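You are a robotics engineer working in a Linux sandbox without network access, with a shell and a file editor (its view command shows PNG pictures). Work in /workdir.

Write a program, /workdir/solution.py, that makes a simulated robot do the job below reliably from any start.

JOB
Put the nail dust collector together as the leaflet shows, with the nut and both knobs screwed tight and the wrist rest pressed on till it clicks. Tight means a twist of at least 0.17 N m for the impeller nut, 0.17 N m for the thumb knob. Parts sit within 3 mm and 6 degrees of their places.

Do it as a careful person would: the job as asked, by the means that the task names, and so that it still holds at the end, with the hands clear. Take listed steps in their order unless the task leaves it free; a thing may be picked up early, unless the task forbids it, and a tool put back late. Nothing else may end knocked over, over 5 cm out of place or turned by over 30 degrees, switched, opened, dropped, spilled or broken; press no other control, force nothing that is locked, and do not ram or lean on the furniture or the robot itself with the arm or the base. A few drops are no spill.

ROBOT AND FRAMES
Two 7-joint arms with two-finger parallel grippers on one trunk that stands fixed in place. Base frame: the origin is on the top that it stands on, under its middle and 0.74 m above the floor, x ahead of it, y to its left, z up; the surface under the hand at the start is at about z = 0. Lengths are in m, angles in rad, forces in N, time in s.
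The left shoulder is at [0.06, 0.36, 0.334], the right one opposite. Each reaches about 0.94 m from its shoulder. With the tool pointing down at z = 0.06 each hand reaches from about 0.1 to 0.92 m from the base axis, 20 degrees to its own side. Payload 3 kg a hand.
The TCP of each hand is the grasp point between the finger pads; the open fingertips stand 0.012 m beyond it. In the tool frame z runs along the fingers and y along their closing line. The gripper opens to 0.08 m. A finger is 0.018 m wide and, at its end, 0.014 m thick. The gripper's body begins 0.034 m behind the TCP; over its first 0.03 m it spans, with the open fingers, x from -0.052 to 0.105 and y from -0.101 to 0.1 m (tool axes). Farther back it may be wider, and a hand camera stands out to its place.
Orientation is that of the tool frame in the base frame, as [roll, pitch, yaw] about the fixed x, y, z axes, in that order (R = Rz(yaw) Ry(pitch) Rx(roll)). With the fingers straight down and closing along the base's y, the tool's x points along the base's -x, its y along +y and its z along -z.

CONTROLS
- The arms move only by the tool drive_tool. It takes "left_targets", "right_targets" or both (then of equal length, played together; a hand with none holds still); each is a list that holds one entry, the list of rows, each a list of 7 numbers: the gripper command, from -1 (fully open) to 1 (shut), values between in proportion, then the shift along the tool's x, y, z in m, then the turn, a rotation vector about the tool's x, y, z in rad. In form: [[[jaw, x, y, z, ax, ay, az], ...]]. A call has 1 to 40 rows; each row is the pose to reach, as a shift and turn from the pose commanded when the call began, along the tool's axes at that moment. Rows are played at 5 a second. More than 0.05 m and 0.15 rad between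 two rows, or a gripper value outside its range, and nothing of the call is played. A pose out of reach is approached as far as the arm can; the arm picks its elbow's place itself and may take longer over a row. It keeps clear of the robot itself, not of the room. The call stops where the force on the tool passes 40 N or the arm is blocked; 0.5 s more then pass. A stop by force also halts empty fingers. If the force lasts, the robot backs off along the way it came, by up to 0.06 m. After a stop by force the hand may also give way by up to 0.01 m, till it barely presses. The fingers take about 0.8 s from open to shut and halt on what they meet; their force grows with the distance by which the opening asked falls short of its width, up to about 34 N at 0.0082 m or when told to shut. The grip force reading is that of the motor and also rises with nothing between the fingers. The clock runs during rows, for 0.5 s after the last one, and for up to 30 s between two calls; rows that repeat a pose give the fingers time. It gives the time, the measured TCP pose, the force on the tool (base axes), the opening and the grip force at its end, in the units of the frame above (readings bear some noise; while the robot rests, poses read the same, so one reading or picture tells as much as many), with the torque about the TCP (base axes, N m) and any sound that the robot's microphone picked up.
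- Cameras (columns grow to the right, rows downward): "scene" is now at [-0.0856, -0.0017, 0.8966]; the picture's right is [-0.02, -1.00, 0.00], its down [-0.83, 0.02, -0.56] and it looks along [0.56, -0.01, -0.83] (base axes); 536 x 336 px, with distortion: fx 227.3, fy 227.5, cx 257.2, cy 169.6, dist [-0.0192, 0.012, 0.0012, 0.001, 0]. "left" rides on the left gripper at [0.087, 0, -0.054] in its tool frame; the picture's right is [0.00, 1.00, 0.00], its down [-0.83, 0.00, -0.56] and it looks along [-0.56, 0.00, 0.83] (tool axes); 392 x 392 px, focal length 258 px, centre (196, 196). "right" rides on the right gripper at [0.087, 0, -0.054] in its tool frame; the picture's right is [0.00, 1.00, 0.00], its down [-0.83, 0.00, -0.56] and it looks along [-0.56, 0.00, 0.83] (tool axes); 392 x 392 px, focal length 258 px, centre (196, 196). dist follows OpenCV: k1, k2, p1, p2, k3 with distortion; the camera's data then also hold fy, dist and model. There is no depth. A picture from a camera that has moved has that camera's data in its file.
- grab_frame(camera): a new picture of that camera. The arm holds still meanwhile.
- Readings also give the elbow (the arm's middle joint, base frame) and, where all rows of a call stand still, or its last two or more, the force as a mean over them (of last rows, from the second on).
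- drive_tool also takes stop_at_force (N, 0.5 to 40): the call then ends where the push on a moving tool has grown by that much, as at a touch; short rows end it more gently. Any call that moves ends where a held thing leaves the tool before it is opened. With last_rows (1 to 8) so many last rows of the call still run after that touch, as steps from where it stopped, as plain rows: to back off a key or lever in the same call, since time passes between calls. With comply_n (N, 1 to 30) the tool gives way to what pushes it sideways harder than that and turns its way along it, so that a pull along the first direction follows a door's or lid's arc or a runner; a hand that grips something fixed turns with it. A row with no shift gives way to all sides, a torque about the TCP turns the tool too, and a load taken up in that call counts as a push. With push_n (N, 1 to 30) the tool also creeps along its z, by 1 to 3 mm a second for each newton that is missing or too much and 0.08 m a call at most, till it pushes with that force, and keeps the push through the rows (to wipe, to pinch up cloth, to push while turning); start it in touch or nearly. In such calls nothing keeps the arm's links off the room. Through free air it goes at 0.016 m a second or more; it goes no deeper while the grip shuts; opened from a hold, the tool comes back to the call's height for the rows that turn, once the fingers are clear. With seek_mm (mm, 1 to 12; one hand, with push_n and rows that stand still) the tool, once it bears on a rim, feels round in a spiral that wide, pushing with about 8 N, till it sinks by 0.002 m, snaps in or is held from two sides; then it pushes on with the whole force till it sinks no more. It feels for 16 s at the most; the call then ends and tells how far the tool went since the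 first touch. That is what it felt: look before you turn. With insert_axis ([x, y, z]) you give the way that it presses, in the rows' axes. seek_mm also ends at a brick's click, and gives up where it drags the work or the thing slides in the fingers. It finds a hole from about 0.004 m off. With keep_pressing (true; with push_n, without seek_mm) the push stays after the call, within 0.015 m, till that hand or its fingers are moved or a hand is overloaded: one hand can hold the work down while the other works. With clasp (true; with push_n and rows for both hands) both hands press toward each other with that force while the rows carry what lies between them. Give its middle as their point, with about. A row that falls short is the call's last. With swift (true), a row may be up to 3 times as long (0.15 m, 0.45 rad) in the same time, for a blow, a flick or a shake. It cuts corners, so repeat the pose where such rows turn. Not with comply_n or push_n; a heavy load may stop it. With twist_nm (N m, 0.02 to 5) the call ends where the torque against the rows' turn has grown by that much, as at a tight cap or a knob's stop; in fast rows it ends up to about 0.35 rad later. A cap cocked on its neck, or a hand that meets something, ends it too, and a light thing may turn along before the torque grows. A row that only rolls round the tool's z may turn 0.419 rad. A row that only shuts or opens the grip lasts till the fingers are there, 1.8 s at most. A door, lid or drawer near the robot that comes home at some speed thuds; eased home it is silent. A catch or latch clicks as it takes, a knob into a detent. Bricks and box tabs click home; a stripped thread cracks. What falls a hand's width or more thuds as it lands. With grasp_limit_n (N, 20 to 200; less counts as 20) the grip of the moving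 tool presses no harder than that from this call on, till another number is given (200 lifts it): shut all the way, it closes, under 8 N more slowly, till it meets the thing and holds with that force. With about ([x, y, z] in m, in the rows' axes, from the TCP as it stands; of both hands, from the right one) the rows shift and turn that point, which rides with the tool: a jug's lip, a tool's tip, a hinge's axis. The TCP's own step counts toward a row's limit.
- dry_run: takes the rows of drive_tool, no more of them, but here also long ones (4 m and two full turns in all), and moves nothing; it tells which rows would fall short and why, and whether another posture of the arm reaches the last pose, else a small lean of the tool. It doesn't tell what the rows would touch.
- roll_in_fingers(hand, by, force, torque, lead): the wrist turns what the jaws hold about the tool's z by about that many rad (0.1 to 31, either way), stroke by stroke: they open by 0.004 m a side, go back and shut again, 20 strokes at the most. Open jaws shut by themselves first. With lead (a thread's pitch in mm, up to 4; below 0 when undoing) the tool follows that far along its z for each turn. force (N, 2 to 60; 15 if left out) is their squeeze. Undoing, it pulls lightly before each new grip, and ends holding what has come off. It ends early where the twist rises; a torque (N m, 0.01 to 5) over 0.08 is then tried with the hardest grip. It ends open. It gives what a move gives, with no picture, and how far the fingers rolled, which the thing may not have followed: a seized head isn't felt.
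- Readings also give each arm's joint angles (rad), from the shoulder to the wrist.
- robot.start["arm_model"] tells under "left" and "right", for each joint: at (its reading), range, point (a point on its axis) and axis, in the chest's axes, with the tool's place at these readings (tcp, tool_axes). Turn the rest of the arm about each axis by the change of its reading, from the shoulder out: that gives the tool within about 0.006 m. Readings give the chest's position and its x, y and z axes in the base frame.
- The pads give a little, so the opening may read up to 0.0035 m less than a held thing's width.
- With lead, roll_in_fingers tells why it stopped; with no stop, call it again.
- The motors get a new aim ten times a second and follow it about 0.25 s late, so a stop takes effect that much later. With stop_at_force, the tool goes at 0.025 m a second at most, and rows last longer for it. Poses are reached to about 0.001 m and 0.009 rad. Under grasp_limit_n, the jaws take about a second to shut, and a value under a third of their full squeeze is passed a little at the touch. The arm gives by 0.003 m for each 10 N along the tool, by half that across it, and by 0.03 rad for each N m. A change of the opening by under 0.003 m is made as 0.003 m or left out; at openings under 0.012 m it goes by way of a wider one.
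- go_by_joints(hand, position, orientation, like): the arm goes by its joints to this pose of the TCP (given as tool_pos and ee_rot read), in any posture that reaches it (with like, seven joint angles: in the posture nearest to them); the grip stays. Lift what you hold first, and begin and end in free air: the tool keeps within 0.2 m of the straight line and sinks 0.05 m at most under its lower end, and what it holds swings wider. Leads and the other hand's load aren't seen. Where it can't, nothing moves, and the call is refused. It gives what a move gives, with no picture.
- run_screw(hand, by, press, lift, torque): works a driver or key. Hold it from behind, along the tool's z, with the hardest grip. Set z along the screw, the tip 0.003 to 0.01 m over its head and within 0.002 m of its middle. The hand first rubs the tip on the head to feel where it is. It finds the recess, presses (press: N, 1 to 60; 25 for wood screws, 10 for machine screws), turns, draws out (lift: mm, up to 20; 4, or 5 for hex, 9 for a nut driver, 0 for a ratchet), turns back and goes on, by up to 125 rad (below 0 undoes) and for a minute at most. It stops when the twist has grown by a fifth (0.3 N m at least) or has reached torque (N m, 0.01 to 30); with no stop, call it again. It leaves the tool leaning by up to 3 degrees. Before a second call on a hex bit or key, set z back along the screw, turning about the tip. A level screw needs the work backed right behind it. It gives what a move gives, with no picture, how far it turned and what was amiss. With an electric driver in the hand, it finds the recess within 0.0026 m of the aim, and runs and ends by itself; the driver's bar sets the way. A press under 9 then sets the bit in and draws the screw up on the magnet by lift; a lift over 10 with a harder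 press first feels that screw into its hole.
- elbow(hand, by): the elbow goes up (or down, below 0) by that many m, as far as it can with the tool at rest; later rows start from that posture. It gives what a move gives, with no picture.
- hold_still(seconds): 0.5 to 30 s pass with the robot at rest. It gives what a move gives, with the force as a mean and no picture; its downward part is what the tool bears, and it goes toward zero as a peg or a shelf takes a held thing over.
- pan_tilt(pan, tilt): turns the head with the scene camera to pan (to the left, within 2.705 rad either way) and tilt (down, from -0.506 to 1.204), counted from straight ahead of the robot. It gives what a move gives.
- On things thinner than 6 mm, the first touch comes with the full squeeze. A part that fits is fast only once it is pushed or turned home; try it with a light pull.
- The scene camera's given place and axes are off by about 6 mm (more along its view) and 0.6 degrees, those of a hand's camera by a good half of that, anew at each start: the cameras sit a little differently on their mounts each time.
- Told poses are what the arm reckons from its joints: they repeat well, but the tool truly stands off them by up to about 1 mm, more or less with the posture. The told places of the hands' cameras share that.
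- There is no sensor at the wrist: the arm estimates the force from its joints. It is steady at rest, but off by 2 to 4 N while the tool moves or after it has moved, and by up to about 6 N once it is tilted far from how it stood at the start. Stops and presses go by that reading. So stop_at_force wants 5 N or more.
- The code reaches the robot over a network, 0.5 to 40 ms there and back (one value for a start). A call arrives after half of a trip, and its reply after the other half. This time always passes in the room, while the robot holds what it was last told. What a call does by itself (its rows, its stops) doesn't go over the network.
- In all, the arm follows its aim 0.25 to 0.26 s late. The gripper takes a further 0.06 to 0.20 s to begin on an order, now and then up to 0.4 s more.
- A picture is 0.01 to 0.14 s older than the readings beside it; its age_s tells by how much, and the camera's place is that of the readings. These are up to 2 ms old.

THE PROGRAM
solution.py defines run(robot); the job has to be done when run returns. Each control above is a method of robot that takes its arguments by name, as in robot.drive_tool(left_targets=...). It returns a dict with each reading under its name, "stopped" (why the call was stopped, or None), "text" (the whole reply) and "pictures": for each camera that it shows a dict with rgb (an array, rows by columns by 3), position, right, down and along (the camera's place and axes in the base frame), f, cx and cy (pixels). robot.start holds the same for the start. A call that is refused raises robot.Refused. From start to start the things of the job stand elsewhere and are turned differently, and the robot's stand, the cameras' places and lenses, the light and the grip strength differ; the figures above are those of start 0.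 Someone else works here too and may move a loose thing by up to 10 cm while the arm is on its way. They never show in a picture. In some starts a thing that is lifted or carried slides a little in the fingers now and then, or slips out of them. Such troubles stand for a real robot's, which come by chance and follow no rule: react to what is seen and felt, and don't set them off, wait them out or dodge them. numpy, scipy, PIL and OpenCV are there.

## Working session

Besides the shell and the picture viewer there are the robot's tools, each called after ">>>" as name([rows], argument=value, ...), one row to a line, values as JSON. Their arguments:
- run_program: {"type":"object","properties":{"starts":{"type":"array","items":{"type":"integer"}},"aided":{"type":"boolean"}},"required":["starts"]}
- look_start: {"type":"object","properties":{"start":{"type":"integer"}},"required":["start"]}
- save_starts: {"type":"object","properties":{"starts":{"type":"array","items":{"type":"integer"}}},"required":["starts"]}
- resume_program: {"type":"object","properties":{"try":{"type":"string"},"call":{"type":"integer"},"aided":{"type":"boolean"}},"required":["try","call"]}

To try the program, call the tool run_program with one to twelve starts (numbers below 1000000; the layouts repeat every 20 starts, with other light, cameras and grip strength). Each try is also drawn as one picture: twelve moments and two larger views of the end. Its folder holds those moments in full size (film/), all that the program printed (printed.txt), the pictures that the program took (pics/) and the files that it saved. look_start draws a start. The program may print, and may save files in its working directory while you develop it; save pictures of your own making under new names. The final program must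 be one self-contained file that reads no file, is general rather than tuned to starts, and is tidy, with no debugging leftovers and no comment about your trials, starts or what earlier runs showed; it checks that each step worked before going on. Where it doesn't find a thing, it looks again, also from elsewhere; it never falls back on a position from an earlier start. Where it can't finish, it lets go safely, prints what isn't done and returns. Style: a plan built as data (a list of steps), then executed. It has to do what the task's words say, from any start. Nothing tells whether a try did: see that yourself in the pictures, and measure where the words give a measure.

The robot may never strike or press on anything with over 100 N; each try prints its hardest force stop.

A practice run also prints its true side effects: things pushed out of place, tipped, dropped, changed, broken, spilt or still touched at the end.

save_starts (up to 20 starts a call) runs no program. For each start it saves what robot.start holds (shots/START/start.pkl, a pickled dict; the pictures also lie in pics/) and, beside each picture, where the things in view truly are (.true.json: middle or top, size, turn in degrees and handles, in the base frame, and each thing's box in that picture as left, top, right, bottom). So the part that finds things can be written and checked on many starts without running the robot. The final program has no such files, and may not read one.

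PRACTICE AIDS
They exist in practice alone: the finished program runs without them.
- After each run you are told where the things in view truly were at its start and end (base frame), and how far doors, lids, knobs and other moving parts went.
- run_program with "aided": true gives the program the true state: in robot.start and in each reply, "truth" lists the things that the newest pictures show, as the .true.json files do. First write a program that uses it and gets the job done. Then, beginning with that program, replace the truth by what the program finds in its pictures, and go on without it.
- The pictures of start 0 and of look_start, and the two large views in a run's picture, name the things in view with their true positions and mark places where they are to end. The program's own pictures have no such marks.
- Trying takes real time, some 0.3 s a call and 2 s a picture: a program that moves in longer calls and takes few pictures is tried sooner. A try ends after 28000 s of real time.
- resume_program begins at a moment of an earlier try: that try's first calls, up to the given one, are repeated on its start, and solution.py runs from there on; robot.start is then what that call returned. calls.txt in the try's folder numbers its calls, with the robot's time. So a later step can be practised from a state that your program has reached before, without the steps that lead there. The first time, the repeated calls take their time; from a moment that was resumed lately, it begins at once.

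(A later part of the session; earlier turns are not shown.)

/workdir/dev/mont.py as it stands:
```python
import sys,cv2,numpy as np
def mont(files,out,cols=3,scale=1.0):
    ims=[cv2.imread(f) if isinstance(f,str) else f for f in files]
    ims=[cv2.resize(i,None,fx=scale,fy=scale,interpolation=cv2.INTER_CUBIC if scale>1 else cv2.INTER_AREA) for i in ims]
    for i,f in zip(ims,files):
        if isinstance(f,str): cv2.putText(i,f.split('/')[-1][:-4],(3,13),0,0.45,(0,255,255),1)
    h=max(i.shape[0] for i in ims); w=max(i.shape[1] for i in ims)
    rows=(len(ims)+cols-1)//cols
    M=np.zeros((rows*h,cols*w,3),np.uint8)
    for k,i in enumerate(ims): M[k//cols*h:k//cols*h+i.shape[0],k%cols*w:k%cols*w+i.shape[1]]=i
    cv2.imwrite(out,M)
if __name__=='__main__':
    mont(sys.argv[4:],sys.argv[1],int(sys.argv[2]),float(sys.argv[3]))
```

```bash
cd /workdir && cat src/5_job.py | head -330
```

```text
# ---------------------------------------------------------------- the bench

STATIONS = [                    # where the cameras look down from: first, and when looking again
    [('left', 550, 290), ('right', 520, -60), ('right', 550, -350)],
    [('left', 440, 420), ('left', 620, 140), ('right', 620, -180), ('right', 440, -480)],
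    [('left', 620, 430), ('left', 450, 130), ('right', 450, -170), ('right', 620, -500)]]
SEEN = 0.5                      # the support from which a fit is trusted


class Bench:
    """What stands where, and how the arms look at it and move about in it."""

    def __init__(self, robot):
        self.arms = {side: Arm(robot, side) for side in ('left', 'right')}
        self.housing = self.leaflet = None
        self.loose = []             # Things that were spotted on the table in the last survey
        self.doubtful = []          # and what else might be a part, there or on the housing
        self.fitted = []            # Things that are assembled, in the housing's frame
        self.dice = np.random.default_rng(0)

    def things(self, but=None):
        """Everything that is known, less what lies at the place of the given thing."""
        fixed = [thing for thing in (self.housing, self.leaflet) if thing]
        loose = [thing for thing in self.loose if but is None or but.distance(thing.middle) > 8]
        return fixed + loose + self.assembled()

    def assembled(self):
        return [Thing(part.kind, self.housing.pose @ part.pose) for part in self.fitted]

    def over_housing(self, thing):
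        return bool(self.housing.distance([*thing.middle[:2], 8]) < 0)

    def other(self, arm):
        return self.arms['left' if arm.side == 'right' else 'right']

    def arm_for(self, point):
        """Gives the arm nearest to a point, with the other one out of its way."""
        arm = min(self.arms.values(), key=lambda arm: norm(arm.shoulder - point))
        self.park(self.other(arm))
        return arm

    # -- moving about

    def clearance(self, arm, pose, things, opening=None):
        """About how far the arm stays from table and things: as it is, or empty at this opening."""
        bodies = [Thing(hand(round(opening or arm.opening)), pose)]
        if arm.load and not opening:
            bodies.append(Thing(arm.load.kind, pose @ arm.load.pose))
        forearm = np.linspace(*arm.posture(pose)[:2], 8)
        lowest = min(apply(body.pose, body.kind.shape.points)[:, 2].min() for body in bodies)
        return min(lowest + 1, *[thing.distance(forearm).min() - 70 for thing in things],
                   *[body.gap(thing) for body in bodies for thing in things], 25)

    def choose(self, arm, options, things):
        """Of (cost, tool pose, opening, note), the pose and note with the best room for its cost."""
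        best, best_worth = None, -np.inf
        for cost, pose, opening, note in sorted(options, key=lambda option: option[0]):
            if 8 - cost <= best_worth:
                break
            room = 8 if arm.reaches(pose) else 0
            for back in (0, 15, 40):
                if room > 1.5:
                    room = min(room, self.clearance(arm, pose @ shift(z=-back), things, opening))
            if room > 1.5 and room - cost > best_worth:
                best, best_worth = (pose, note), room - cost
        return best

    def travel(self, arm, goal, but=None):
        """Go to a pose in free air by the lowest way that is clear."""
        things, start = self.things(but), arm.aim
        needed = min(12, *[self.clearance(arm, pose, things) - 1 for pose in (start, goal)])
        ways = [(0, 0)] * int(norm(goal[:2, 3] - start[:2, 3]) < 30)
        for height, out in ways + [(80, 0), (125, 0), (170, 0), (230, 0), (260, 80), (340, 80)]:
            stops = [start, *[shift(out, 0, max(height - pose[2, 3], 0)) @ pose
                              for pose in (start, goal)], goal]
            legs = [leg for leg in zip(stops, stops[1:]) if not np.allclose(*leg, atol=1e-3)]
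            if all(self.clearance(arm, pose, things) >= needed
                   for leg in legs for pose in arm.path(*leg, 20)):
                for _, stop in legs:
                    arm.move(stop)
                    arm.raise_elbow()
                return
        raise Setback(f'there is no clear way for the {arm.side} arm')

    def park(self, arm):
        self.travel(arm, shift(470, arm.sign * 470, 330) @ DOWN)

    # -- looking

    def survey(self, stations, kinds):
        """Look at the whole table from above; find housing, leaflet and parts of these kinds."""
        views = []
        for side, group in itertools.groupby(stations, key=lambda station: station[0]):
            arm = self.arms[side]
            self.park(self.other(arm)) if self.housing else None
            arm.open_to(80)
            for _, x, y in group:
                camera = frame([x, y, 440], np.array([[0, 1, 0], [1, 0, 0], [0, 0, -1]]))
                self.travel(arm, camera @ inv(arm.eye))
                views.append(arm.look())
            self.park(arm)

        def spotted(kind, height, yaws):
            return sorted((thing for view in views for thing in spot(kind, view, height, yaws)),
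                          key=lambda thing: -thing.score)

        def standing(kind, yaws, others=()):
            guesses = spotted(kind, 0, yaws)[:3]
            if not guesses:
                raise Setback(f'the {kind.name} is not to be seen')
            return best_fit(guesses, views, others, STANDING, COARSE[2:])

        self.housing = standing(HOUSING, around(90))
        self.leaflet = standing(LEAFLET, np.pi / 2 + np.linspace(-0.7, 0.7, 29), [self.housing])
        self.loose, self.doubtful = [], []
        for kind, stray in itertools.product(dict.fromkeys(kinds), (False, True)):
            found, count = [], kinds.count(kind)
            for thing in spotted(kind, DECK - 10 if stray else 3,
                                 around(72)[:36] if kind.turns else [0.0]):
                if (self.over_housing(thing) == stray and len(found) < 2 * count
                        and all(other.distance(thing.middle) > 5 for other in found + self.loose)
                        and not any(other.hides(thing.middle[None], thing.seen_from)[0]
                                    for other in [self.leaflet] + [self.housing] * (not stray))):
                    found.append(thing)
            sure = 0 if stray else count
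            self.loose += found[:sure]
            self.doubtful += found[sure:]
        return views

    def look_round(self, arm, point, height, but=None):
        """Three pictures of a point from as many sides, with the tool upright over it."""
        things, phase = self.things(but), self.dice.uniform(0, 0.26)
        for rise in (0, 25, 50, 100):
            ring = [shift(*point) @ shift(z=height + rise) @ turn(z=phase + yaw) @ DOWN
                    for yaw in around(24)]
            ring = [pose for pose in ring if arm.reaches(pose)
                    and self.clearance(arm, pose, things) > 10
                    and not any(thing.hides([point + [0, 0, 6]], (pose @ arm.eye)[:3, 3])[0]
                                for thing in (self.housing, self.leaflet))]
            if len(ring) >= 7:
                break
        else:
            return []
        ring.sort(key=arm.roll, reverse=bool(arm.roll(arm.aim) > np.mean(arm.roll_range)))
        views = []
        for sixth in (1, 3, 5):
            self.travel(arm, ring[len(ring) * sixth // 6], but)
            views.append(arm.look())
        return views

    def measure_housing(self, views, extra=(), calibrate=False):
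        if not views:
            raise Setback('there is no room for a close look at the housing')
        others = [thing for thing in self.things() if thing is not self.housing] + list(extra)
        on_table = Thing(HOUSING, shift(z=-self.housing.pose[2, 3]) @ self.housing.pose)
        housing = fit(on_table, views, others, STANDING, calibrate=calibrate)
        if min(housing.support, 1.3 * fit(housing, views[-1:], others, reaches=()).support) < SEEN:
            raise Setback('the housing is not where it was')
        self.housing = housing

    def calibrate(self, arm):
        """Find how the camera sits on the hand, from pictures of the housing."""
        arm.mount = np.eye(4)
        over = apply(self.housing.pose, [0, -15, DECK])
        views = self.look_round(arm, over, 130) + self.look_round(arm, over, 60)
        for _ in range(2):
            self.measure_housing(views, calibrate=True)
        self.park(arm)

    def identify(self, guess, views):
        """Gives the loose part that close pictures show where something was spotted, or None."""
        others, stray = self.things(but=guess), self.over_housing(guess)
        kinds = (NUT, KNOB) if guess.kind is SMALL else (guess.kind,)
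        found = [best_fit(resting_poses(guess, kind, stray), views, others) for kind in kinds]
        part = max(found, key=lambda thing: thing.score)
        if guess.kind is SMALL:
            kind = KNOB if shade(part, views, others) < 0.4 else NUT
            part = best_fit([way for thing in found for way in both_ways_up(thing, kind)],
                            views, others, reaches=COARSE[2:])
            if tilt(part.pose) < 0.15:
                part = fit(Thing(kind, level(part.pose)), views, others, UPRIGHT, FINE)
        if part.support > SEEN and all(norm(other.middle - part.middle) > 10 for other in
                                       self.assembled() if other.kind is part.kind):
            return part


# ---------------------------------------------------------------- handling the parts

PLAY = 12                       # how much wider than a part the fingers open to go round it
LEANS = np.radians([0, 15, -15, 30, -30, 45, -45, 60, -60, 75, -75, 90])
SHELVES = [(0, PEG_Y, DECK), (75, -86, DECK), (-75, -86, DECK)]     # level places on the housing


def grip_pose(kind, lean=0.0, bank=0.0, along=0.0, by_stem=False):
    """The tool's pose in a part's frame, with the fingers as deep on it as they may go."""
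    reach, width = kind.stem if by_stem else kind.grip
    depth = 8 * abs(np.cos(lean)) + 9 * abs(np.sin(lean)) + (width + PLAY) / 2 * abs(bank)
    depth = min(depth, 9) if kind.stem and not by_stem else depth
    pads = shift(along, 0, reach - depth) if by_stem else shift(along, 0, reach + depth) @ DOWN
    return pads @ turn(y=lean) @ turn(x=bank) @ shift(z=-4)


def spins(kind):
    return [turn(z=angle) for angle in around(kind.turns or 24)]


class Handler(Bench):
    """Finding the parts and getting them into the fingers, upright and in line."""

    def __init__(self, robot):
        super().__init__(robot)
        self.wanted = []            # the kinds of the parts that are still to be fitted
        self.judged = []            # where close looks were taken, and the kind that each showed

    def survey_for_parts(self, stations):
        """Survey the table for the wanted parts, the large ones first."""
        return self.survey(stations, [kind for kind in self.wanted if not kind.stem]
                           + [SMALL for kind in self.wanted if kind.stem])

    def promise(self, guess, kind, views):
        """How likely it is that something spotted is a part of this kind."""
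        worth = guess.score - 0.4 * self.over_housing(guess)
        for arm in self.arms.values():
            if arm.lost_at is not None:
                worth += 0.6 * np.exp(-(norm(arm.lost_at[:2] - guess.middle[:2]) / 90) ** 2)
        verdicts = [seen for at, seen in self.judged if norm(at[:2] - guess.middle[:2]) < 12]
        if verdicts:
            return worth + (1 if verdicts[-1] is kind else -1)
        return worth - 0.2 * (guess.kind is SMALL
                              and (shade(guess, views, []) < 0.45) != (kind is KNOB))

    def find(self, kind, hint=None):
        """Gives the arm to use, a part of this kind and close pictures of it."""
        for stations in [None] * bool(hint) + STATIONS:
            guesses = [hint]
            if stations:
                views = self.survey_for_parts(stations)
                guesses = [thing for thing in self.loose + self.doubtful
                           if thing.kind is (SMALL if kind.stem else kind)]
                guesses.sort(key=lambda thing: -self.promise(thing, kind, views))
            for guess in guesses[:4]:
                arm = self.arm_for(guess.middle)
                close = self.look_round(arm, guess.middle, 60 + 0.3 * guess.kind.shape.radius, guess)
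                part = self.identify(guess, close) if close else None
                self.judged.append((guess.middle, part and part.kind))
                if part and part.kind is kind:
                    return arm, part, close
        raise Setback(f'the {kind.name} is not to be found')

    def placings(self, arm, load, place, opening):
        """The ways to hold a load at a place, as options for choose."""
        for spin in spins(load.kind):
            pose = place @ spin @ inv(load.pose)
            yield 0.5 * abs(arm.roll(pose) - np.mean(arm.roll_range)), pose, opening, place

    def shelving(self, arm, load):
        """The tool's pose and the place for standing a nut or knob on the housing, or None."""
        for shelf in SHELVES:
            options = self.placings(arm, load, self.housing.pose @ shift(*shelf),
                                    load.kind.grip[1] + PLAY)
            choice = self.choose(arm, options, self.things())
            if choice:
                return choice

    def grasps(self, arm, part):
        """The ways to take a part, as options for choose; each notes turn, grip and width."""
        kind = part.kind
        if not kind.stem:
            ways = itertools.product([False], [0], (0, 0.2, -0.2) if kind.turns else [0],
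                                     set(np.linspace(-1, 1, 5) * kind.slack))
        else:
            ways = [(by_stem, lean, 0, 0) for by_stem in (False, True) for lean in LEANS
                    if lean >= 0 or not by_stem]
        for by_stem, lean, bank, along in ways:
            grip, width = grip_pose(kind, lean, bank, along, by_stem), (kind.stem if by_stem else kind.grip)[1]
            poses = [(spin, part.pose @ spin @ grip) for spin in spins(kind)]
            poses = [(spin, pose) for spin, pose in poses if tilt(pose @ DOWN) < 0.85]
            if poses and (by_stem or abs(lean) < 0.6 or self.shelving(arm, Thing(kind, inv(grip)))):
                for spin, pose in poses:
                    cost = (4 * tilt(pose @ DOWN) + 3 * abs(pose[2, 1]) + 15 * abs(bank)
                            + 0.06 * abs(along) + 0.2 * abs(arm.roll(pose) - arm.roll(arm.aim))
                            + (12 if by_stem else 3 * (lean != 0) + 4 * abs(lean)))
                    yield cost, pose, width + PLAY, (spin, grip, width)

    def pick(self, arm, part, views):
        """Take a part up; gives the tool's pose in its frame."""
        kind, others = part.kind, self.things(but=part)
        choice = self.choose(arm, self.grasps(arm, part), others)
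        if choice is None:
            raise Setback(f'there is no room to grip the {kind.name}')
        pose, (spin, grip, width) = choice
        arm.open_to(width + PLAY + 30)
        self.travel(arm, pose @ shift(z=-40), but=part)
        last = arm.look()
        part = fit(part, [*views, last], others, UPRIGHT if tilt(part.pose) < 1e-3 else FREE, FINE)
        if fit(part, [last], others, reaches=()).support < 0.6 * SEEN:
            raise Setback(f'the {kind.name} is not where it was')
        pose = part.pose @ spin @ grip
        arm.open_to(width + PLAY)
        if arm.creep(pose, pose[:3, 2], gaps=(20, 9, 4, 0)):
            if norm(arm.pose[:3, 3] - pose[:3, 3]) > 5:
                raise Setback(f'the fingers met something on their way to the {kind.name}')
            arm.move(arm.aim @ shift(z=-1.5))
        self.grasp(arm, Thing(kind, part.pose @ spin), grip, width)
        arm.home, arm.lost_at = arm.pose, None
        self.loose = [thing for thing in self.loose if thing in others]
        arm.move(shift(z=30) @ arm.aim)
        return grip

    def grasp(self, arm, part, grip, width):
        """Shut the fingers on a part and reckon how it lies between them."""
        arm.shut()
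        if abs(arm.opening - (width - 1)) > 2.5:
            arm.open_to(width + PLAY)
            raise Setback(f'the fingers did not close on the {part.kind.name} as they should')
        held, pads = inv(arm.pose) @ part.pose, grip[:3, 3]
        x, _, z = apply(held, pads)
        pitch = np.arctan2(held[0, 2], held[2, 2])
        arm.load = Thing(part.kind, shift(x, 0, z) @ turn(y=pitch) @ shift(*-pads))
        arm.width = arm.opening

    def check_load(self, arm, views):
        """See whether the load has slid in the fingers, and reckon anew how it lies."""
        views, load = [view.in_tool_frame() for view in views], arm.load
        kept = fit(load, views, freedom=(0.7, 2, 0.7, 0, 0, 0.02), reaches=COARSE[2:])
        guesses = [Thing(load.kind, shift(z=slide) @ turn(y=pitch) @ kept.pose)
                   for slide in (0, 3, 6, 9) for pitch in (0, 0.15, -0.15)]
        slid = best_fit(guesses, views, freedom=(2, 2, 10, 0, 0.2, 0.02), reaches=COARSE[1:])
```

```bash
cd /workdir && cat src/5_job.py | tail -n +331; cat dev/layer.py dev/lg.py dev/full.py
```

```text
        if slid.support > max(kept.support + 0.12, SEEN):
            x, _, z = slid.pose[:3, 3]
            pitch = np.arctan2(slid.pose[0, 2], slid.pose[2, 2])
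            arm.load = Thing(load.kind, shift(x, 0, z) @ turn(y=pitch))

    def put_down(self, arm):
        """Lower the load at its home till it stands, and let go."""
        self.travel(arm, shift(z=30) @ arm.home)
        arm.feel(shift(z=-12) @ arm.home)
        arm.move(shift(z=0.5) @ arm.aim)
        arm.open_to(arm.opening + PLAY)
        arm.move(arm.aim @ shift(z=-40))

    def hand_over(self, giver):
        """Pass a nut or knob that is held by its foot to the other hand; gives that arm."""
        taker, kind = self.other(giver), giver.load.kind
        place = shift(560, 0, 200) @ turn(x=-taker.sign * np.pi / 2)
        options = [(cost + 2 * tilt(pose @ DOWN) + 2 * (1 - pose[2, 0]), pose, *rest) for cost, pose, *rest
                   in self.placings(giver, giver.load, place, giver.opening)]
        choice = self.choose(giver, options, self.things())
        if choice is None:
            raise Setback(f'there is no room to hand the {kind.name} over')
        self.travel(giver, choice[0])
        self.check_load(giver, [giver.look()])
        part, width, options = giver.pose @ giver.load.pose, kind.grip[1], []
        for spin, lean in itertools.product(spins(kind), LEANS[:5]):
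            grip = grip_pose(kind, lean) 
            pose = part @ spin @ grip @ shift(z=-1.5)
            cost = abs(lean) + 0.3 * abs(taker.roll(pose) - np.mean(taker.roll_range))
            options.append((cost, pose, width + 1.5 * PLAY, (spin, grip)))
        giving_hand = Thing(hand(round(giver.opening)), giver.pose)
        choice = self.choose(taker, options, self.things() + [giving_hand])
        if choice is None:
            raise Setback(f'there is no room to take the {kind.name} over')
        pose, (spin, grip) = choice
        taker.open_to(width + 1.5 * PLAY)
        self.travel(taker, pose @ shift(z=-120))
        try:
            taker.move(pose @ shift(z=-30))
            if taker.creep(pose, pose[:3, 2]) and norm(taker.pose[:3, 3] - pose[:3, 3]) > 3:
                raise Setback(f'the hands met while passing the {kind.name}')
            self.grasp(taker, Thing(kind, part @ spin), grip, width)
        except Setback:
            taker.move(pose @ shift(z=-120))
            self.park(taker)
            raise
        taker.home = None
        giver.open_to(giver.opening + 2 * PLAY)
        giver.move(shift(*-100 * part[:3, 2]) @ giver.aim)
        self.park(giver)
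        return taker

    def stand_up(self, arm):
        """Stand the nut or knob that an arm holds on the housing; gives it as it stands."""
        choice = self.shelving(arm, arm.load)
        if choice is None:
            raise Setback(f'there is no room to stand the {arm.load.kind.name} up')
        arm.home, place = choice
        self.put_down(arm)
        return Thing(SMALL, place)

    def fetch(self, kind):
        """Gives the arm that holds a part of this kind ready to go on."""
        hint = None
        for _ in range(3):
            arm, part, views = self.find(kind, hint)
            grip = self.pick(arm, part, views)
            if not kind.stem or (tilt(part.pose) < 1e-3 and np.allclose(grip, grip_pose(kind))):
                return arm
            by_stem = grip[2, 2] > -1e-3
            hint = self.stand_up(self.hand_over(arm) if by_stem else arm)
        raise Setback(f'the {kind.name} will not stand upright')

    def let_go(self):
        """Put down whatever is held, and take the hands out of the way."""
        for arm in sorted(self.arms.values(), key=lambda arm: arm.load is not None):
            for _ in range(3):
                try:
                    arm.back_off()
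                    if arm.load:
                        self.stand_up(arm) if arm.home is None else self.put_down(arm)
                    self.park(arm)
                    break
                except Setback as setback:
                    print(f'while letting go: {setback}')


# ---------------------------------------------------------------- fitting the parts

class Assembly(Handler):
    """Setting the parts on their seats, making them fast and checking them."""

    def __init__(self, robot):
        super().__init__(robot)
        self.calibrated = False
        self.offered = False        # whether the part of the step in hand has been over its seat

    def insert(self, arm, step):
        """Set the load on its seat and let go; gives the part as it then stands."""
        kind, self.offered = step.kind, True
        over = apply(self.housing.pose, [*step.seat[:2], step.entry + 15])
        views = self.look_round(arm, over, 20 + arm.load.pose[2, 3])
        self.measure_housing(views)
        self.check_load(arm, views)
        place = self.housing.pose @ shift(*step.seat[:2], step.rests + 2)
        choice = self.choose(arm, self.placings(arm, arm.load, place, arm.opening + 8), self.things())
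        if choice is None:
            raise Setback(f'there is no room to set the {kind.name} on its seat')
        pose, depth = shift(z=-2) @ choice[0], step.entry - step.rests
        above = shift(z=depth + 1.5) @ pose
        self.travel(arm, shift(z=18) @ above)
        offsets = np.mgrid[-3:3.1:0.2, -3:3.1:0.2].reshape(2, -1).T
        chances, gaps = np.exp(-norm(offsets, axis=1) ** 2 / 2), (10, 6, 3, 1, 0)
        for _ in range(24):
            touched = (arm.creep(shift(*offsets[chances.argmax()]) @ above, (0, 0, -1), gaps)
                       or arm.feel(shift(z=pose[2, 3] - 6 - arm.aim[2, 3]) @ arm.aim, step=1.5))
            *aside, height = arm.pose[:3, 3] - pose[:3, 3]
            if not touched or height < -4:
                raise Setback(f'the {kind.name} missed its seat')
            if height < 0.45 * min(depth, 6):
                part = Thing(kind, arm.pose @ arm.load.pose)
                arm.open_to(arm.opening + 8)
                return part
            chances *= 1 - 0.85 * np.exp(-(norm(offsets - aside, axis=1) / 0.65) ** 4)
            arm.move(shift(z=max(above[2, 3] + 3 - arm.aim[2, 3], 7)) @ arm.aim)
            gaps = (2, 1, 0)
        raise Setback(f'the {kind.name} does not find its seat')

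    def look_at_seat(self, arm, step):
        """Gives the step's part if it is seen in line with its seat and over it by less than usual."""
        kind = step.kind
        arm.back_off()
        arm.open_to(80)
        guesses = [Thing(kind, self.housing.pose @ shift(*step.seat[:2], height))
                   for height in sorted({step.seat[2], step.rests, step.entry})]
        self.loose.append(guesses[-1])
        views = self.look_round(arm, apply(self.housing.pose, [*step.seat[:2], step.entry + 20]),
                                45 + 0.3 * kind.shape.radius)
        self.loose.pop()
        self.measure_housing(views, extra=guesses[:1])
        guesses = [Thing(kind, self.housing.pose @ shift(*step.seat[:2], height))
                   for height in sorted({step.seat[2], step.rests, step.entry})]
        if kind.stem:
            guesses = [way for guess in guesses for way in both_ways_up(guess, kind)]
        part = best_fit(guesses, views, self.things(), reaches=COARSE[1:])
        off = inv(self.housing.pose @ shift(*step.seat)) @ part.pose
        in_line = (norm(apply(off, kind.shape.middle)[:2]) < 2.5 and tilt(off) < 0.1
                   and abs(heading(off)) * (kind.turns > 0) < 0.08)
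        if part.support > 0.9 * SEEN and in_line and -3.5 < off[2, 3] < step.rests - step.seat[2] + 2:
            return part

    def carry_out(self, step):
        """Do a step, going on from wherever it has come to."""
        if not self.calibrated:
            self.survey_for_parts(STATIONS[0])
            for arm in self.arms.values():
                self.calibrate(arm)
            self.calibrated = True
        part = None
        if self.offered:
            self.survey_for_parts(STATIONS[0])
            arm = self.arm_for(apply(self.housing.pose, step.seat))
            part = self.look_at_seat(arm, step)
        if part is None:
            arm = self.fetch(step.kind)
            part = self.insert(arm, step)
        if step.fasten:
            step.fasten(self, arm, step, part)
        part = self.look_at_seat(arm, step)
        if part is None or part.pose[2, 3] > step.seat[2] + 2:
            raise Setback(f'the {step.kind.name} does not sit as it should')
        self.fitted.append(Thing(step.kind, shift(*step.seat)))

    def begin(self, steps):
        """Make ready for the first of the steps that remain."""
        self.wanted, self.offered = [step.kind for step in steps], False
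        for arm in self.arms.values():
            arm.lost_at, arm.sounds = None, []


PITCH = 1.0                     # of the threads
TIGHT, FIRM = 0.2, 0.4          # N m; the twist that shows a screw is tight, and the most it gets


def screw_tight(job, arm, step, part):
    """Turn a nut or knob down till the wrist feels it tight, and then give it a firm stroke."""
    kind, width = step.kind, step.kind.grip[1]

    def grip_at(xy, height):
        upright = shift(*xy, max(height, step.seat[2] + 0.5)) @ turn(z=heading(arm.aim @ DOWN))
        return upright @ grip_pose(kind)

    pose = grip_at(apply(part.pose, [0, 0, 5])[:2], part.pose[2, 3])
    if norm(arm.pose[:3, 3] - pose[:3, 3]) > 15:
        arm.open_to(width + PLAY)
        job.travel(arm, shift(z=30) @ pose)
    if arm.creep(pose, (0, 0, -1), gaps=(0,)) and arm.pose[2, 3] > pose[2, 3] + 3:
        raise Setback(f'the fingers met something on their way to the {kind.name}')
    for turned in np.arange(0, 60, 12):
        if arm.roll_in_fingers(width, by=12, force=15, torque=TIGHT, lead=PITCH):
            arm.roll_in_fingers(width, by=1, force=60, torque=FIRM)
            return
        arm.move(grip_at(arm.aim[:2, 3], part.pose[2, 3] - PITCH * (turned + 12) / (2 * np.pi)))
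    raise Setback(f'the {kind.name} does not get tight')


def press_home(job, arm, step, part):
    """Press on a part with shut fingers, harder and harder, till it clicks."""
    for along in (0, 35, -35):
        arm.back_off()
        arm.shut()
        top = job.housing.pose @ shift(*step.seat) @ shift(along, 0, 2 * step.kind.shape.middle[2])
        pose = min((top @ spin @ DOWN @ shift(z=-12) for spin in spins(step.kind)),
                   key=lambda pose: abs(arm.roll(pose) - np.mean(arm.roll_range)))
        job.travel(arm, shift(z=18) @ pose)
        if not arm.feel(shift(z=-5) @ pose):
            raise Setback(f'the {step.kind.name} is not where it was')
        for force in (14, 20, 25, 30):
            arm.drive([arm.aim] * 8, push_n=force)
            if any(word in sound for sound in arm.sounds for word in ('snap', 'click')):
                return
    raise Setback(f'the {step.kind.name} does not click')


# ---------------------------------------------------------------- the plan

@dataclass
class Step:
    name: str
    kind: Kind
    seat: tuple                 # where the part belongs, in the housing's frame
    entry: float                # the height at which it meets the rim of its seat
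    rests: float                # the height at which it is let go, before it is made fast
    fasten: Optional[Callable] = None


PLAN = [
    Step('impeller on the shaft', IMPELLER, (0, 0, 16), entry=47, rests=16),
    Step('impeller nut tight', NUT, (0, 0, 36), entry=47, rests=42, fasten=screw_tight),
    Step('filter in its pocket', FILTER, (0, 0, 54), entry=60, rests=54),
    Step('grille over the studs', GRILLE, (0, 0, 60), entry=75, rests=60),
    Step('first knob tight', KNOB, (STUD, 0, 64), entry=75, rests=70, fasten=screw_tight),
    Step('second knob tight', KNOB, (-STUD, 0, 64), entry=75, rests=70, fasten=screw_tight),
    Step('wrist rest clicked on', REST, (0, PEG_Y, 60), entry=68, rests=63.5, fasten=press_home),
]
TRIES = 6


def run(robot):
    job = Assembly(robot)
    for number, step in enumerate(PLAN):
        job.begin(PLAN[number:])
        for _ in range(TRIES):
            try:
                job.carry_out(step)
                break
            except Setback as setback:
                print(f'{step.name}: {setback}')
                job.let_go()
        else:
            print('Not done: ' + ', '.join(step.name for step in PLAN[number:]))
            return
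    job.let_go()
    print('The dust collector is put together.')


# ================= practice-only logging layer =================
import pickle as _pk, time as _time, traceback as _tb
np.set_printoptions(precision=2, suppress=True, linewidth=250)
_LOG = open('log.txt', 'w', buffering=1)
_S = dict(n=0, t=0, pics=0, truth={}, depth=0, eps=[], job=None)
def _log(*a): print(f"[{_S['n']:4} {_S['t']:6.1f}]", *a, file=_LOG)
def _p(T): return f"({T[0,3]:.1f} {T[1,3]:.1f} {T[2,3]:.1f} h{np.degrees(heading(T)):.1f} t{np.degrees(tilt(T)):.1f})"
def _th(t): return 'None' if t is None else f"{t.kind.name}{_p(t.pose)} mid{np.round(t.middle,1)} sup{t.support:.2f} sc{t.score:.2f}"
class _Robot:
    def __init__(s, r): s._r = r; s.start = r.start; s.Refused = r.Refused
    def __getattr__(s, name):
        f = getattr(s._r, name)
        def call(**kw):
            _S['n'] += 1
            try: r = f(**kw)
            except s.Refused as e:
                _log('   REFUSED', name, str(e)[:300]); raise
            _S['t'] = r.get('t', _S['t'])
            if name == 'grab_frame':
                _S['pics'] += 1; _S['last_truth'] = r.get('truth') or []
                return r
            _S['grip'] = max(r.get('right_grip_force', 0), _S.get('grip', 0))
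            h = kw.get('hand') or ('left' if 'left_targets' in kw else 'right')
            extra = [l for l in r['text'].split('\n') if not l.startswith(('t:', 'left_', 'right_', 'chest', 'head', 'left joints', 'right joints'))]
            o = {k: v for k, v in kw.items() if 'targets' not in k and k != 'hand'}
            if h + '_tool_pos' in r:
                R = Rotation.from_euler('xyz', r[h + '_ee_rot']).as_matrix(); T = frame(1000 * np.array(r[h + '_tool_pos']), R)
                pred = _S['job'].arms[h].roll(T) if _S['job'] else 0
                _log(f"   {name[:5]} {h[0]} n{len(kw.get(h + '_targets', [[]])[0])} {o or ''} {_p(T @ DOWN)} f{r[h + '_ft_force']} m{r[h + '_moment']} w{1000 * r[h + '_gripper_width']:.1f} q5-7{r[h + '_joint angles'][4:]}~{pred:.2f} e{norm(_S['job'].arms[h].posture(T)[1] - 1000 * np.array(r[h + '_elbow'])):.0f}", ' | '.join(e[:(200 if name == 'drive_tool' else 400)] for e in extra))
            return r
        return call
_vinit = View.__init__
def _view(s, picture, arm):
    _vinit(s, picture, arm); s.index = _S['pics']; s.call = _S['n']; s.tool = arm.pose; s.opening = arm.opening; s.truth = _S.get('last_truth')
    s.load = arm.load and (arm.load.kind.name, arm.load.pose)
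View.__init__ = _view
def _pack(x):
    if isinstance(x, View): return dict(view=x.index, side=x.arm.side, tool=x.tool, opening=x.opening, mount=x.arm.mount, eye=x.arm.eye, load=x.load, own=np.array_equal(x.told, x.arm.eye), truth=x.truth)
    if isinstance(x, Thing): return dict(thing=x.kind.name, pose=x.pose, support=x.support, score=x.score, seen_from=x.seen_from)
    if isinstance(x, Kind): return dict(kind=x.name)
    if isinstance(x, Arm): return dict(arm=x.side, load=_pack(x.load))
    if isinstance(x, Step): return dict(step=PLAN.index(x))
    if isinstance(x, (list, tuple)): return [_pack(y) for y in x]
    return x if isinstance(x, (np.ndarray, float, int, str, bool, type(None))) else None
def _truth(kind):
    key = {'nut': 'impeller nut', 'knob': 'thumb knob', 'impeller': 'fan impeller', 'nut or knob': ' '}.get(kind.name, kind.name)
    return [(t['centre'], t['yaw'], t['tilt']) for t in _S.get('last_truth') or [] if key in t['name'] and 'board' not in t['name']]
_fit, _best, _shade, _look = fit, best_fit, shade, Bench.look_round
def fit(guess, views, *a, **k):
    t = _fit(guess, views, *a, **k)
    if not _S['depth']: _log('  fit', [v.index for v in views], _th(t), 'truth', _truth(t.kind))
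    return t
def best_fit(guesses, views, *a, **k):
    _S['depth'] += 1; t0 = _time.process_time()
    try: all_ = sorted((_fit(g, views, *a, **k) for g in guesses), key=lambda t: -t.score)
    finally: _S['depth'] -= 1
    t = all_[0]; rest = [x for x in all_ if norm(x.middle - t.middle) > 2 or abs(x.pose[:3, 2] @ t.pose[:3, 2]) < 0.97 or x.pose[:3, 2] @ t.pose[:3, 2] < 0 or (t.kind.turns and abs(x.pose[:3, 0] @ t.pose[:3, 0]) < 0.9)]
    _log('  best', [v.index for v in views], _th(t), '| next', rest and f'sup{rest[0].support:.2f} sc{rest[0].score:.0f} t{np.degrees(tilt(rest[0].pose)):.0f}', f'{_time.process_time() - t0:.1f}s', 'truth', _truth(t.kind))
    return t
def shade(t, *a):
    v = _shade(t, *a); _log('  shade', t.kind.name, np.round(t.middle), f'{v:.2f}'); return v
def _wrap(cls, name, show=None):
    f = getattr(cls, name)
    def g(s, *a, **k):
        _S['job'] = s; _log(name, *[getattr(x, 'side', None) or getattr(x, 'name', None) or (_th(x) if isinstance(x, Thing) else x.kind.name if isinstance(x, Step) else '') for x in a])
        ep = dict(name=name, call=_S['n'], args=_pack(a), things=_pack(s.things()), fitted=_pack(s.fitted), first=_S['pics'] + 1)
        try:
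            r = f(s, *a, **k); ep['result'] = _pack(r)
        except Setback as e:
            if not getattr(e, 'logged', 0): _log('SETBACK', e); e.logged = 1
            raise
        finally:
            ep['views'] = [v for v in _S.get('views', []) if v['view'] >= ep['first']]; _S['eps'].append(ep)
        if show: _log(' ->', name, show(s, a, r))
        return r
    setattr(cls, name, g)
_alook = Arm.look
def _armlook(s):
    v = _alook(s); _S.setdefault('views', []).append(_pack(v)); return v
Arm.look = _armlook
_wrap(Bench, 'survey', lambda s, a, r: '; '.join(f'{t.kind.name}{np.round(t.middle)} {t.score:.2f}' for t in s.loose + s.doubtful).replace('nut or knob', 'S'))
_wrap(Bench, 'calibrate', lambda s, a, r: f'{a[0].mount[:3,3]} {1000*rotvec(a[0].mount)}')
_wrap(Bench, 'identify', lambda s, a, r: _th(r))
_wrap(Bench, 'measure_housing')
_wrap(Assembly, 'pick', lambda s, a, r: f'load {_p(a[0].load.pose @ DOWN)}')
def _inhand(s, a, r):
    arm = a[0]; T = [t for t in _truth(arm.load.kind) if norm(1000 * np.array(t[0]) - arm.pose[:3, 3]) < 70]
    x = _fit(arm.load, [v.in_tool_frame() for v in a[1]], freedom=(3, 2, 0, 0, 0, 0.02), reaches=COARSE[2:])
    return _p(arm.load.pose @ DOWN) + f' xfit {x.pose[:2, 3] - arm.load.pose[:2, 3]} {x.support:.2f}' + ''.join(f' trueoff {apply(inv(arm.pose), 1000 * np.array(t[0])) - arm.load.middle} tilt {t[2]}' for t in T)
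_wrap(Assembly, 'check_load', _inhand)
_wrap(Assembly, 'insert', lambda s, a, r: f"{r.kind.name} after {_S['n'] - _S['eps'][-1]['call']} calls, off {(r.pose[:3, 3] - apply(s.housing.pose, [*a[1].seat[:2], a[1].rests])) @ a[0].pose[:3, :3]} grip {_S.get('grip')}")
_wrap(Assembly, 'look_at_seat', lambda s, a, r: _th(r))
for _n in ('hand_over', 'stand_up', 'put_down', 'carry_out', 'let_go'): _wrap(Assembly, _n)
_run = run
def run(robot):
    try: _run(_Robot(robot))
    except Exception:
        _log('CRASH', _tb.format_exc()); raise
    finally:
        _log('END cpu', _time.process_time()); _pk.dump(_S['eps'], open('episodes.pkl', 'wb'))
import sys,re
run=sys.argv[1]; a,b=(int(sys.argv[2]),int(sys.argv[3])) if len(sys.argv)>3 else (0,99999); mode=sys.argv[4] if len(sys.argv)>4 else 'brief'
for l in open(f'runs/{run}/log.txt'):
    m=re.match(r'\[\s*(\d+)\s+([\d.]+)\] (.*)',l)
    if not m: print(l.rstrip()[:200]); continue
    n,t,x=int(m[1]),m[2],m[3]
    if not a<=n<=b: continue
    x=x.replace("{'stop_at_force': 7}","F").replace('the force on the tool changed by as much as was asked','TOUCH').replace('; the commanded pose','').replace(' hand)',')')
    x=re.sub(r'TOUCH.*','TOUCH',x); x=re.sub(r'mid\[[^]]*\] ','',x) if 'all' not in mode else x
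    move=x.startswith('   ')
    if mode=='steps':
        if not re.match(r'carry_out|SETBACK|CRASH|END|hand_over|stand_up| -> insert| -> look_at| -> ident| -> check|   REF',x): continue
    elif mode=='brief':
        if (move and x.strip().startswith('drive') and '|' not in x and 'TOUCH' not in x) or x.startswith(('measure','  shade',' -> inspect','check_load',' -> survey','survey','look_at','  fit')) or 'leaflet' in x: continue
    if move and 'all' not in mode: x=re.sub(r'q5-7\[[^]]*\]\S* ','',x); x=x.replace('drive ','').replace(', ',' ')
    print(n,t.split('.')[0],x.strip()[:250])
"""Offline: the whole program's namespace with a stand-in robot, and replay of logged episodes."""
import sys,json,glob,time,pickle,cv2,numpy as np
sys.path.insert(0,'dev')
from mont import mont
np.set_printoptions(precision=2,suppress=True,linewidth=220)
exec(''.join(open(f).read() for f in sorted(glob.glob('src/[0-9]_*.py'))))
class Dummy:
    start=pickle.load(open('shots/0/start.pkl','rb'))
    Refused=KeyError
KINDS={k.name:k for k in (HOUSING,LEAFLET,IMPELLER,NUT,KNOB,SMALL,FILTER,GRILLE,REST)}
def thing(d): return Thing(KINDS[d['thing']],d['pose'],d['support'],d['score'],d.get('seen_from'))
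def episodes(run): return pickle.load(open(f'runs/{run}/episodes.pkl','rb'))
def job_for(ep):
    job=Assembly(Dummy); T=[thing(d) for d in ep['things']]
    job.housing,job.leaflet=T[:2]; job.fitted=[thing(d) for d in ep.get('fitted',[])]; job.loose=T[2:len(T)-len(job.fitted)]
    return job
def picture_files(run): return sorted((f for f in glob.glob(f'runs/{run}/pics/*.png') if not f.split('/')[-1].startswith('000_')),key=lambda f:int(f.split('/')[-1].split('_')[0]))
def view_of(run,d,job=None):
    f=picture_files(run)[d['view']-1]; j=json.load(open(f[:-4]+'.json')); j['rgb']=cv2.imread(f)[...,::-1].copy()
    arm=Arm(Dummy,d['side']); arm.pose=arm.aim=d['tool']; arm.opening=d['opening']; arm.mount=d['mount']; arm.eyes=[d['eye']]
    if d['load']: arm.load=Thing(KINDS[d['load'][0]],d['load'][1])
    v=View(j,arm); v.name=f; v.truth=d['truth']; v.index=d['view']; return v
def P(T): return f"({T[0,3]:.1f} {T[1,3]:.1f} {T[2,3]:.1f} h{np.degrees(heading(T)):.1f} t{np.degrees(tilt(T)):.1f})"
def overlay(v,things,S=2,crop=None,others=()):
    im=cv2.resize(v.rgb.clip(0,255).astype(np.uint8)[...,::-1],None,fx=S,fy=S,interpolation=cv2.INTER_CUBIC); im=(255*(im/255.)**0.8).astype(np.uint8)
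    for c in cv2.findContours(cv2.resize(np.uint8(v.free),None,fx=S,fy=S),cv2.RETR_LIST,cv2.CHAIN_APPROX_SIMPLE)[0]: cv2.polylines(im,[c],True,(255,255,0),1)
    for t in things:
        Q,off,sl,cl=match(t,v,[o for o in others if o is not t],2)
        for q,o,c in zip((v.project(Q)+0.5)*S-0.5,off,cl):
            cv2.circle(im,(int(q[0]*16),int(q[1]*16)),14,(0,255,0) if abs(o)<1 and c>.5 else (0,0,255),-1,cv2.LINE_AA,4)
    if crop:
        c=(v.project(things[0].middle)*S).astype(int); h=crop*S//2; im=cv2.copyMakeBorder(im,h,h,h,h,0)[max(c[1],0):max(c[1],0)+2*h,max(c[0],0):max(c[0],0)+2*h]
    return im
```

>>> run_program(starts=[0,1,3,12], aided=true)

```text
start 0: the program ran to its end; ended at 1585 s after 650 calls; force stops 0; side effects: none; picture: runs/019_start0/film.png
truly, at the start (base frame, m): collector housing middle [0.535, -0.077, 0.038], turned 86.0 degrees; fan impeller middle [0.518, -0.349, 0.016], turned -97.0 degrees; pleated filter middle [0.454, 0.323, 0.021], turned -50.0 degrees; top grille middle [0.637, 0.274, 0.021], turned 89.0 degrees; impeller nut middle [0.62, -0.211, 0.008], turned -149.0 degrees; thumb knob middle [0.401, -0.216, 0.014], turned -3.0 degrees; thumb knob middle [0.427, -0.367, 0.02], turned -9.0 degrees; wrist rest middle [0.621, -0.418, 0.017], turned -73.0 degrees; impeller board middle [0.541, -0.337, 0.003], turned 78.0 degrees; dust collector leaflet middle [0.238, -0.096, 0.133], turned 86.0 degrees; filter board middle [0.564, 0.275, 0.003], turned 89.0 degrees
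truly, at the end (base frame, m): collector housing middle [0.533, -0.077, 0.038], turned 86.0 degrees; pleated filter middle [0.512, -0.076, 0.069], turned -94.0 degrees; top grille middle [0.512, -0.076, 0.075], turned 86.0 degrees; thumb knob middle [0.517, 0.001, 0.077], turned -6.0 degrees; thumb knob middle [0.506, -0.153, 0.077], turned -99.0 degrees; wrist rest middle [0.605, -0.083, 0.071], turned -94.0 degrees; impeller board middle [0.541, -0.337, 0.003], turned 78.0 degrees; filter board middle [0.564, 0.275, 0.003], turned 89.0 degrees
filter in its pocket: the filter slipped out of the fingers
filter in its pocket: the filter slipped out of the fingers
wrist rest clicked on: the wrist rest slipped out of the fingers
The dust collector is put together.

start 1: the program ran to its end; ended at 1241 s after 454 calls; force stops 0; side effects: none; picture: runs/019_start1/film.png
truly, at the start (base frame, m): collector housing middle [0.527, -0.087, 0.038], turned 91.0 degrees; fan impeller middle [0.474, -0.439, 0.016], turned -37.0 degrees; pleated filter middle [0.424, 0.312, 0.021], turned 52.0 degrees; top grille middle [0.63, 0.291, 0.021], turned 166.0 degrees; impeller nut middle [0.467, -0.318, 0.014], turned 93.0 degrees; thumb knob middle [0.624, -0.215, 0.014], turned 159.0 degrees; thumb knob middle [0.519, -0.291, 0.02], turned -103.0 degrees; wrist rest middle [0.654, -0.39, 0.017], turned 132.0 degrees; filter board middle [0.54, 0.24, 0.003], turned 90.0 degrees; impeller board middle [0.542, -0.356, 0.003], turned 97.0 degrees; dust collector leaflet middle [0.236, -0.042, 0.133], turned 95.0 degrees
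truly, at the end (base frame, m): collector housing middle [0.525, -0.087, 0.038], turned 91.0 degrees; pleated filter middle [0.503, -0.088, 0.069], turned 91.0 degrees; top grille middle [0.503, -0.087, 0.075], turned 91.0 degrees; thumb knob middle [0.504, -0.164, 0.077], turned 63.0 degrees; thumb knob middle [0.501, -0.01, 0.077], turned 158.0 degrees; wrist rest middle [0.597, -0.086, 0.071], turned 91.0 degrees; impeller board middle [0.542, -0.356, 0.003], turned 97.0 degrees; filter board middle [0.54, 0.24, 0.003], turned 90.0 degrees
The dust collector is put together.

start 3: the program ran to its end; ended at 1712 s after 761 calls; force stops 0; side effects: none; picture: runs/019_start3/film.png
truly, at the start (base frame, m): collector housing middle [0.49, -0.156, 0.038], turned 85.0 degrees; fan impeller middle [0.513, -0.399, 0.016], turned 102.0 degrees; pleated filter middle [0.465, 0.22, 0.021], turned 10.0 degrees; top grille middle [0.616, 0.143, 0.021], turned 88.0 degrees; impeller nut middle [0.446, -0.301, 0.011], turned 74.0 degrees; thumb knob middle [0.643, -0.538, 0.014], turned -11.0 degrees; thumb knob middle [0.559, -0.269, 0.014], turned 130.0 degrees; wrist rest middle [0.63, -0.418, 0.017], turned -107.0 degrees; filter board middle [0.543, 0.146, 0.003], turned 88.0 degrees; impeller board middle [0.529, -0.411, 0.003], turned 86.0 degrees; dust collector leaflet middle [0.247, -0.147, 0.133], turned 91.0 degrees
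truly, at the end (base frame, m): collector housing middle [0.488, -0.156, 0.038], turned 85.0 degrees; pleated filter middle [0.467, -0.154, 0.069], turned 85.0 degrees; top grille middle [0.467, -0.153, 0.075], turned 85.0 degrees; thumb knob middle [0.459, -0.231, 0.077], turned -93.0 degrees; thumb knob middle [0.474, -0.077, 0.077], turned 103.0 degrees; wrist rest middle [0.56, -0.163, 0.071], turned -95.0 degrees; impeller board middle [0.529, -0.411, 0.003], turned 86.0 degrees
grille over the studs: the grille does not find its seat
grille over the studs: the grille is not where it was
The dust collector is put together.

start 12: the program ran to its end; ended at 1148 s after 456 calls; force stops 0; side effects: none; picture: runs/019_start12/film.png
truly, at the start (base frame, m): collector housing middle [0.455, 0.004, 0.038], turned 88.0 degrees; fan impeller middle [0.378, -0.171, 0.016], turned 77.0 degrees; pleated filter middle [0.425, 0.307, 0.021], turned 92.0 degrees; top grille middle [0.576, 0.312, 0.021], turned 92.0 degrees; thumb knob middle [0.495, -0.229, 0.02], turned -97.0 degrees; thumb knob middle [0.567, -0.102, 0.012], turned -43.0 degrees; wrist rest middle [0.556, -0.298, 0.017], turned -77.0 degrees; filter board middle [0.503, 0.31, 0.003], turned 92.0 degrees; impeller board middle [0.467, -0.24, 0.003], turned 78.0 degrees; dust collector leaflet middle [0.209, 0.037, 0.133], turned 90.0 degrees
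truly, at the end (base frame, m): collector housing middle [0.453, 0.005, 0.038], turned 89.0 degrees; pleated filter middle [0.431, 0.005, 0.069], turned 88.0 degrees; top grille middle [0.432, 0.006, 0.075], turned 89.0 degrees; thumb knob middle [0.433, 0.082, 0.077], turned 165.0 degrees; thumb knob middle [0.567, -0.102, 0.012], turned -43.0 degrees; wrist rest middle [0.556, -0.298, 0.017], turned -77.0 degrees; filter board middle [0.503, 0.31, 0.003], turned 92.0 degrees; impeller board middle [0.467, -0.24, 0.003], turned 78.0 degrees
second knob tight: there is no room to grip the knob
second knob tight: there is no room to grip the knob
second knob tight: there is no room to grip the knob
second knob tight: there is no room to grip the knob
second knob tight: there is no room to grip the knob
second knob tight: there is no room to grip the knob
Not done: second knob tight, wrist rest clicked on
```

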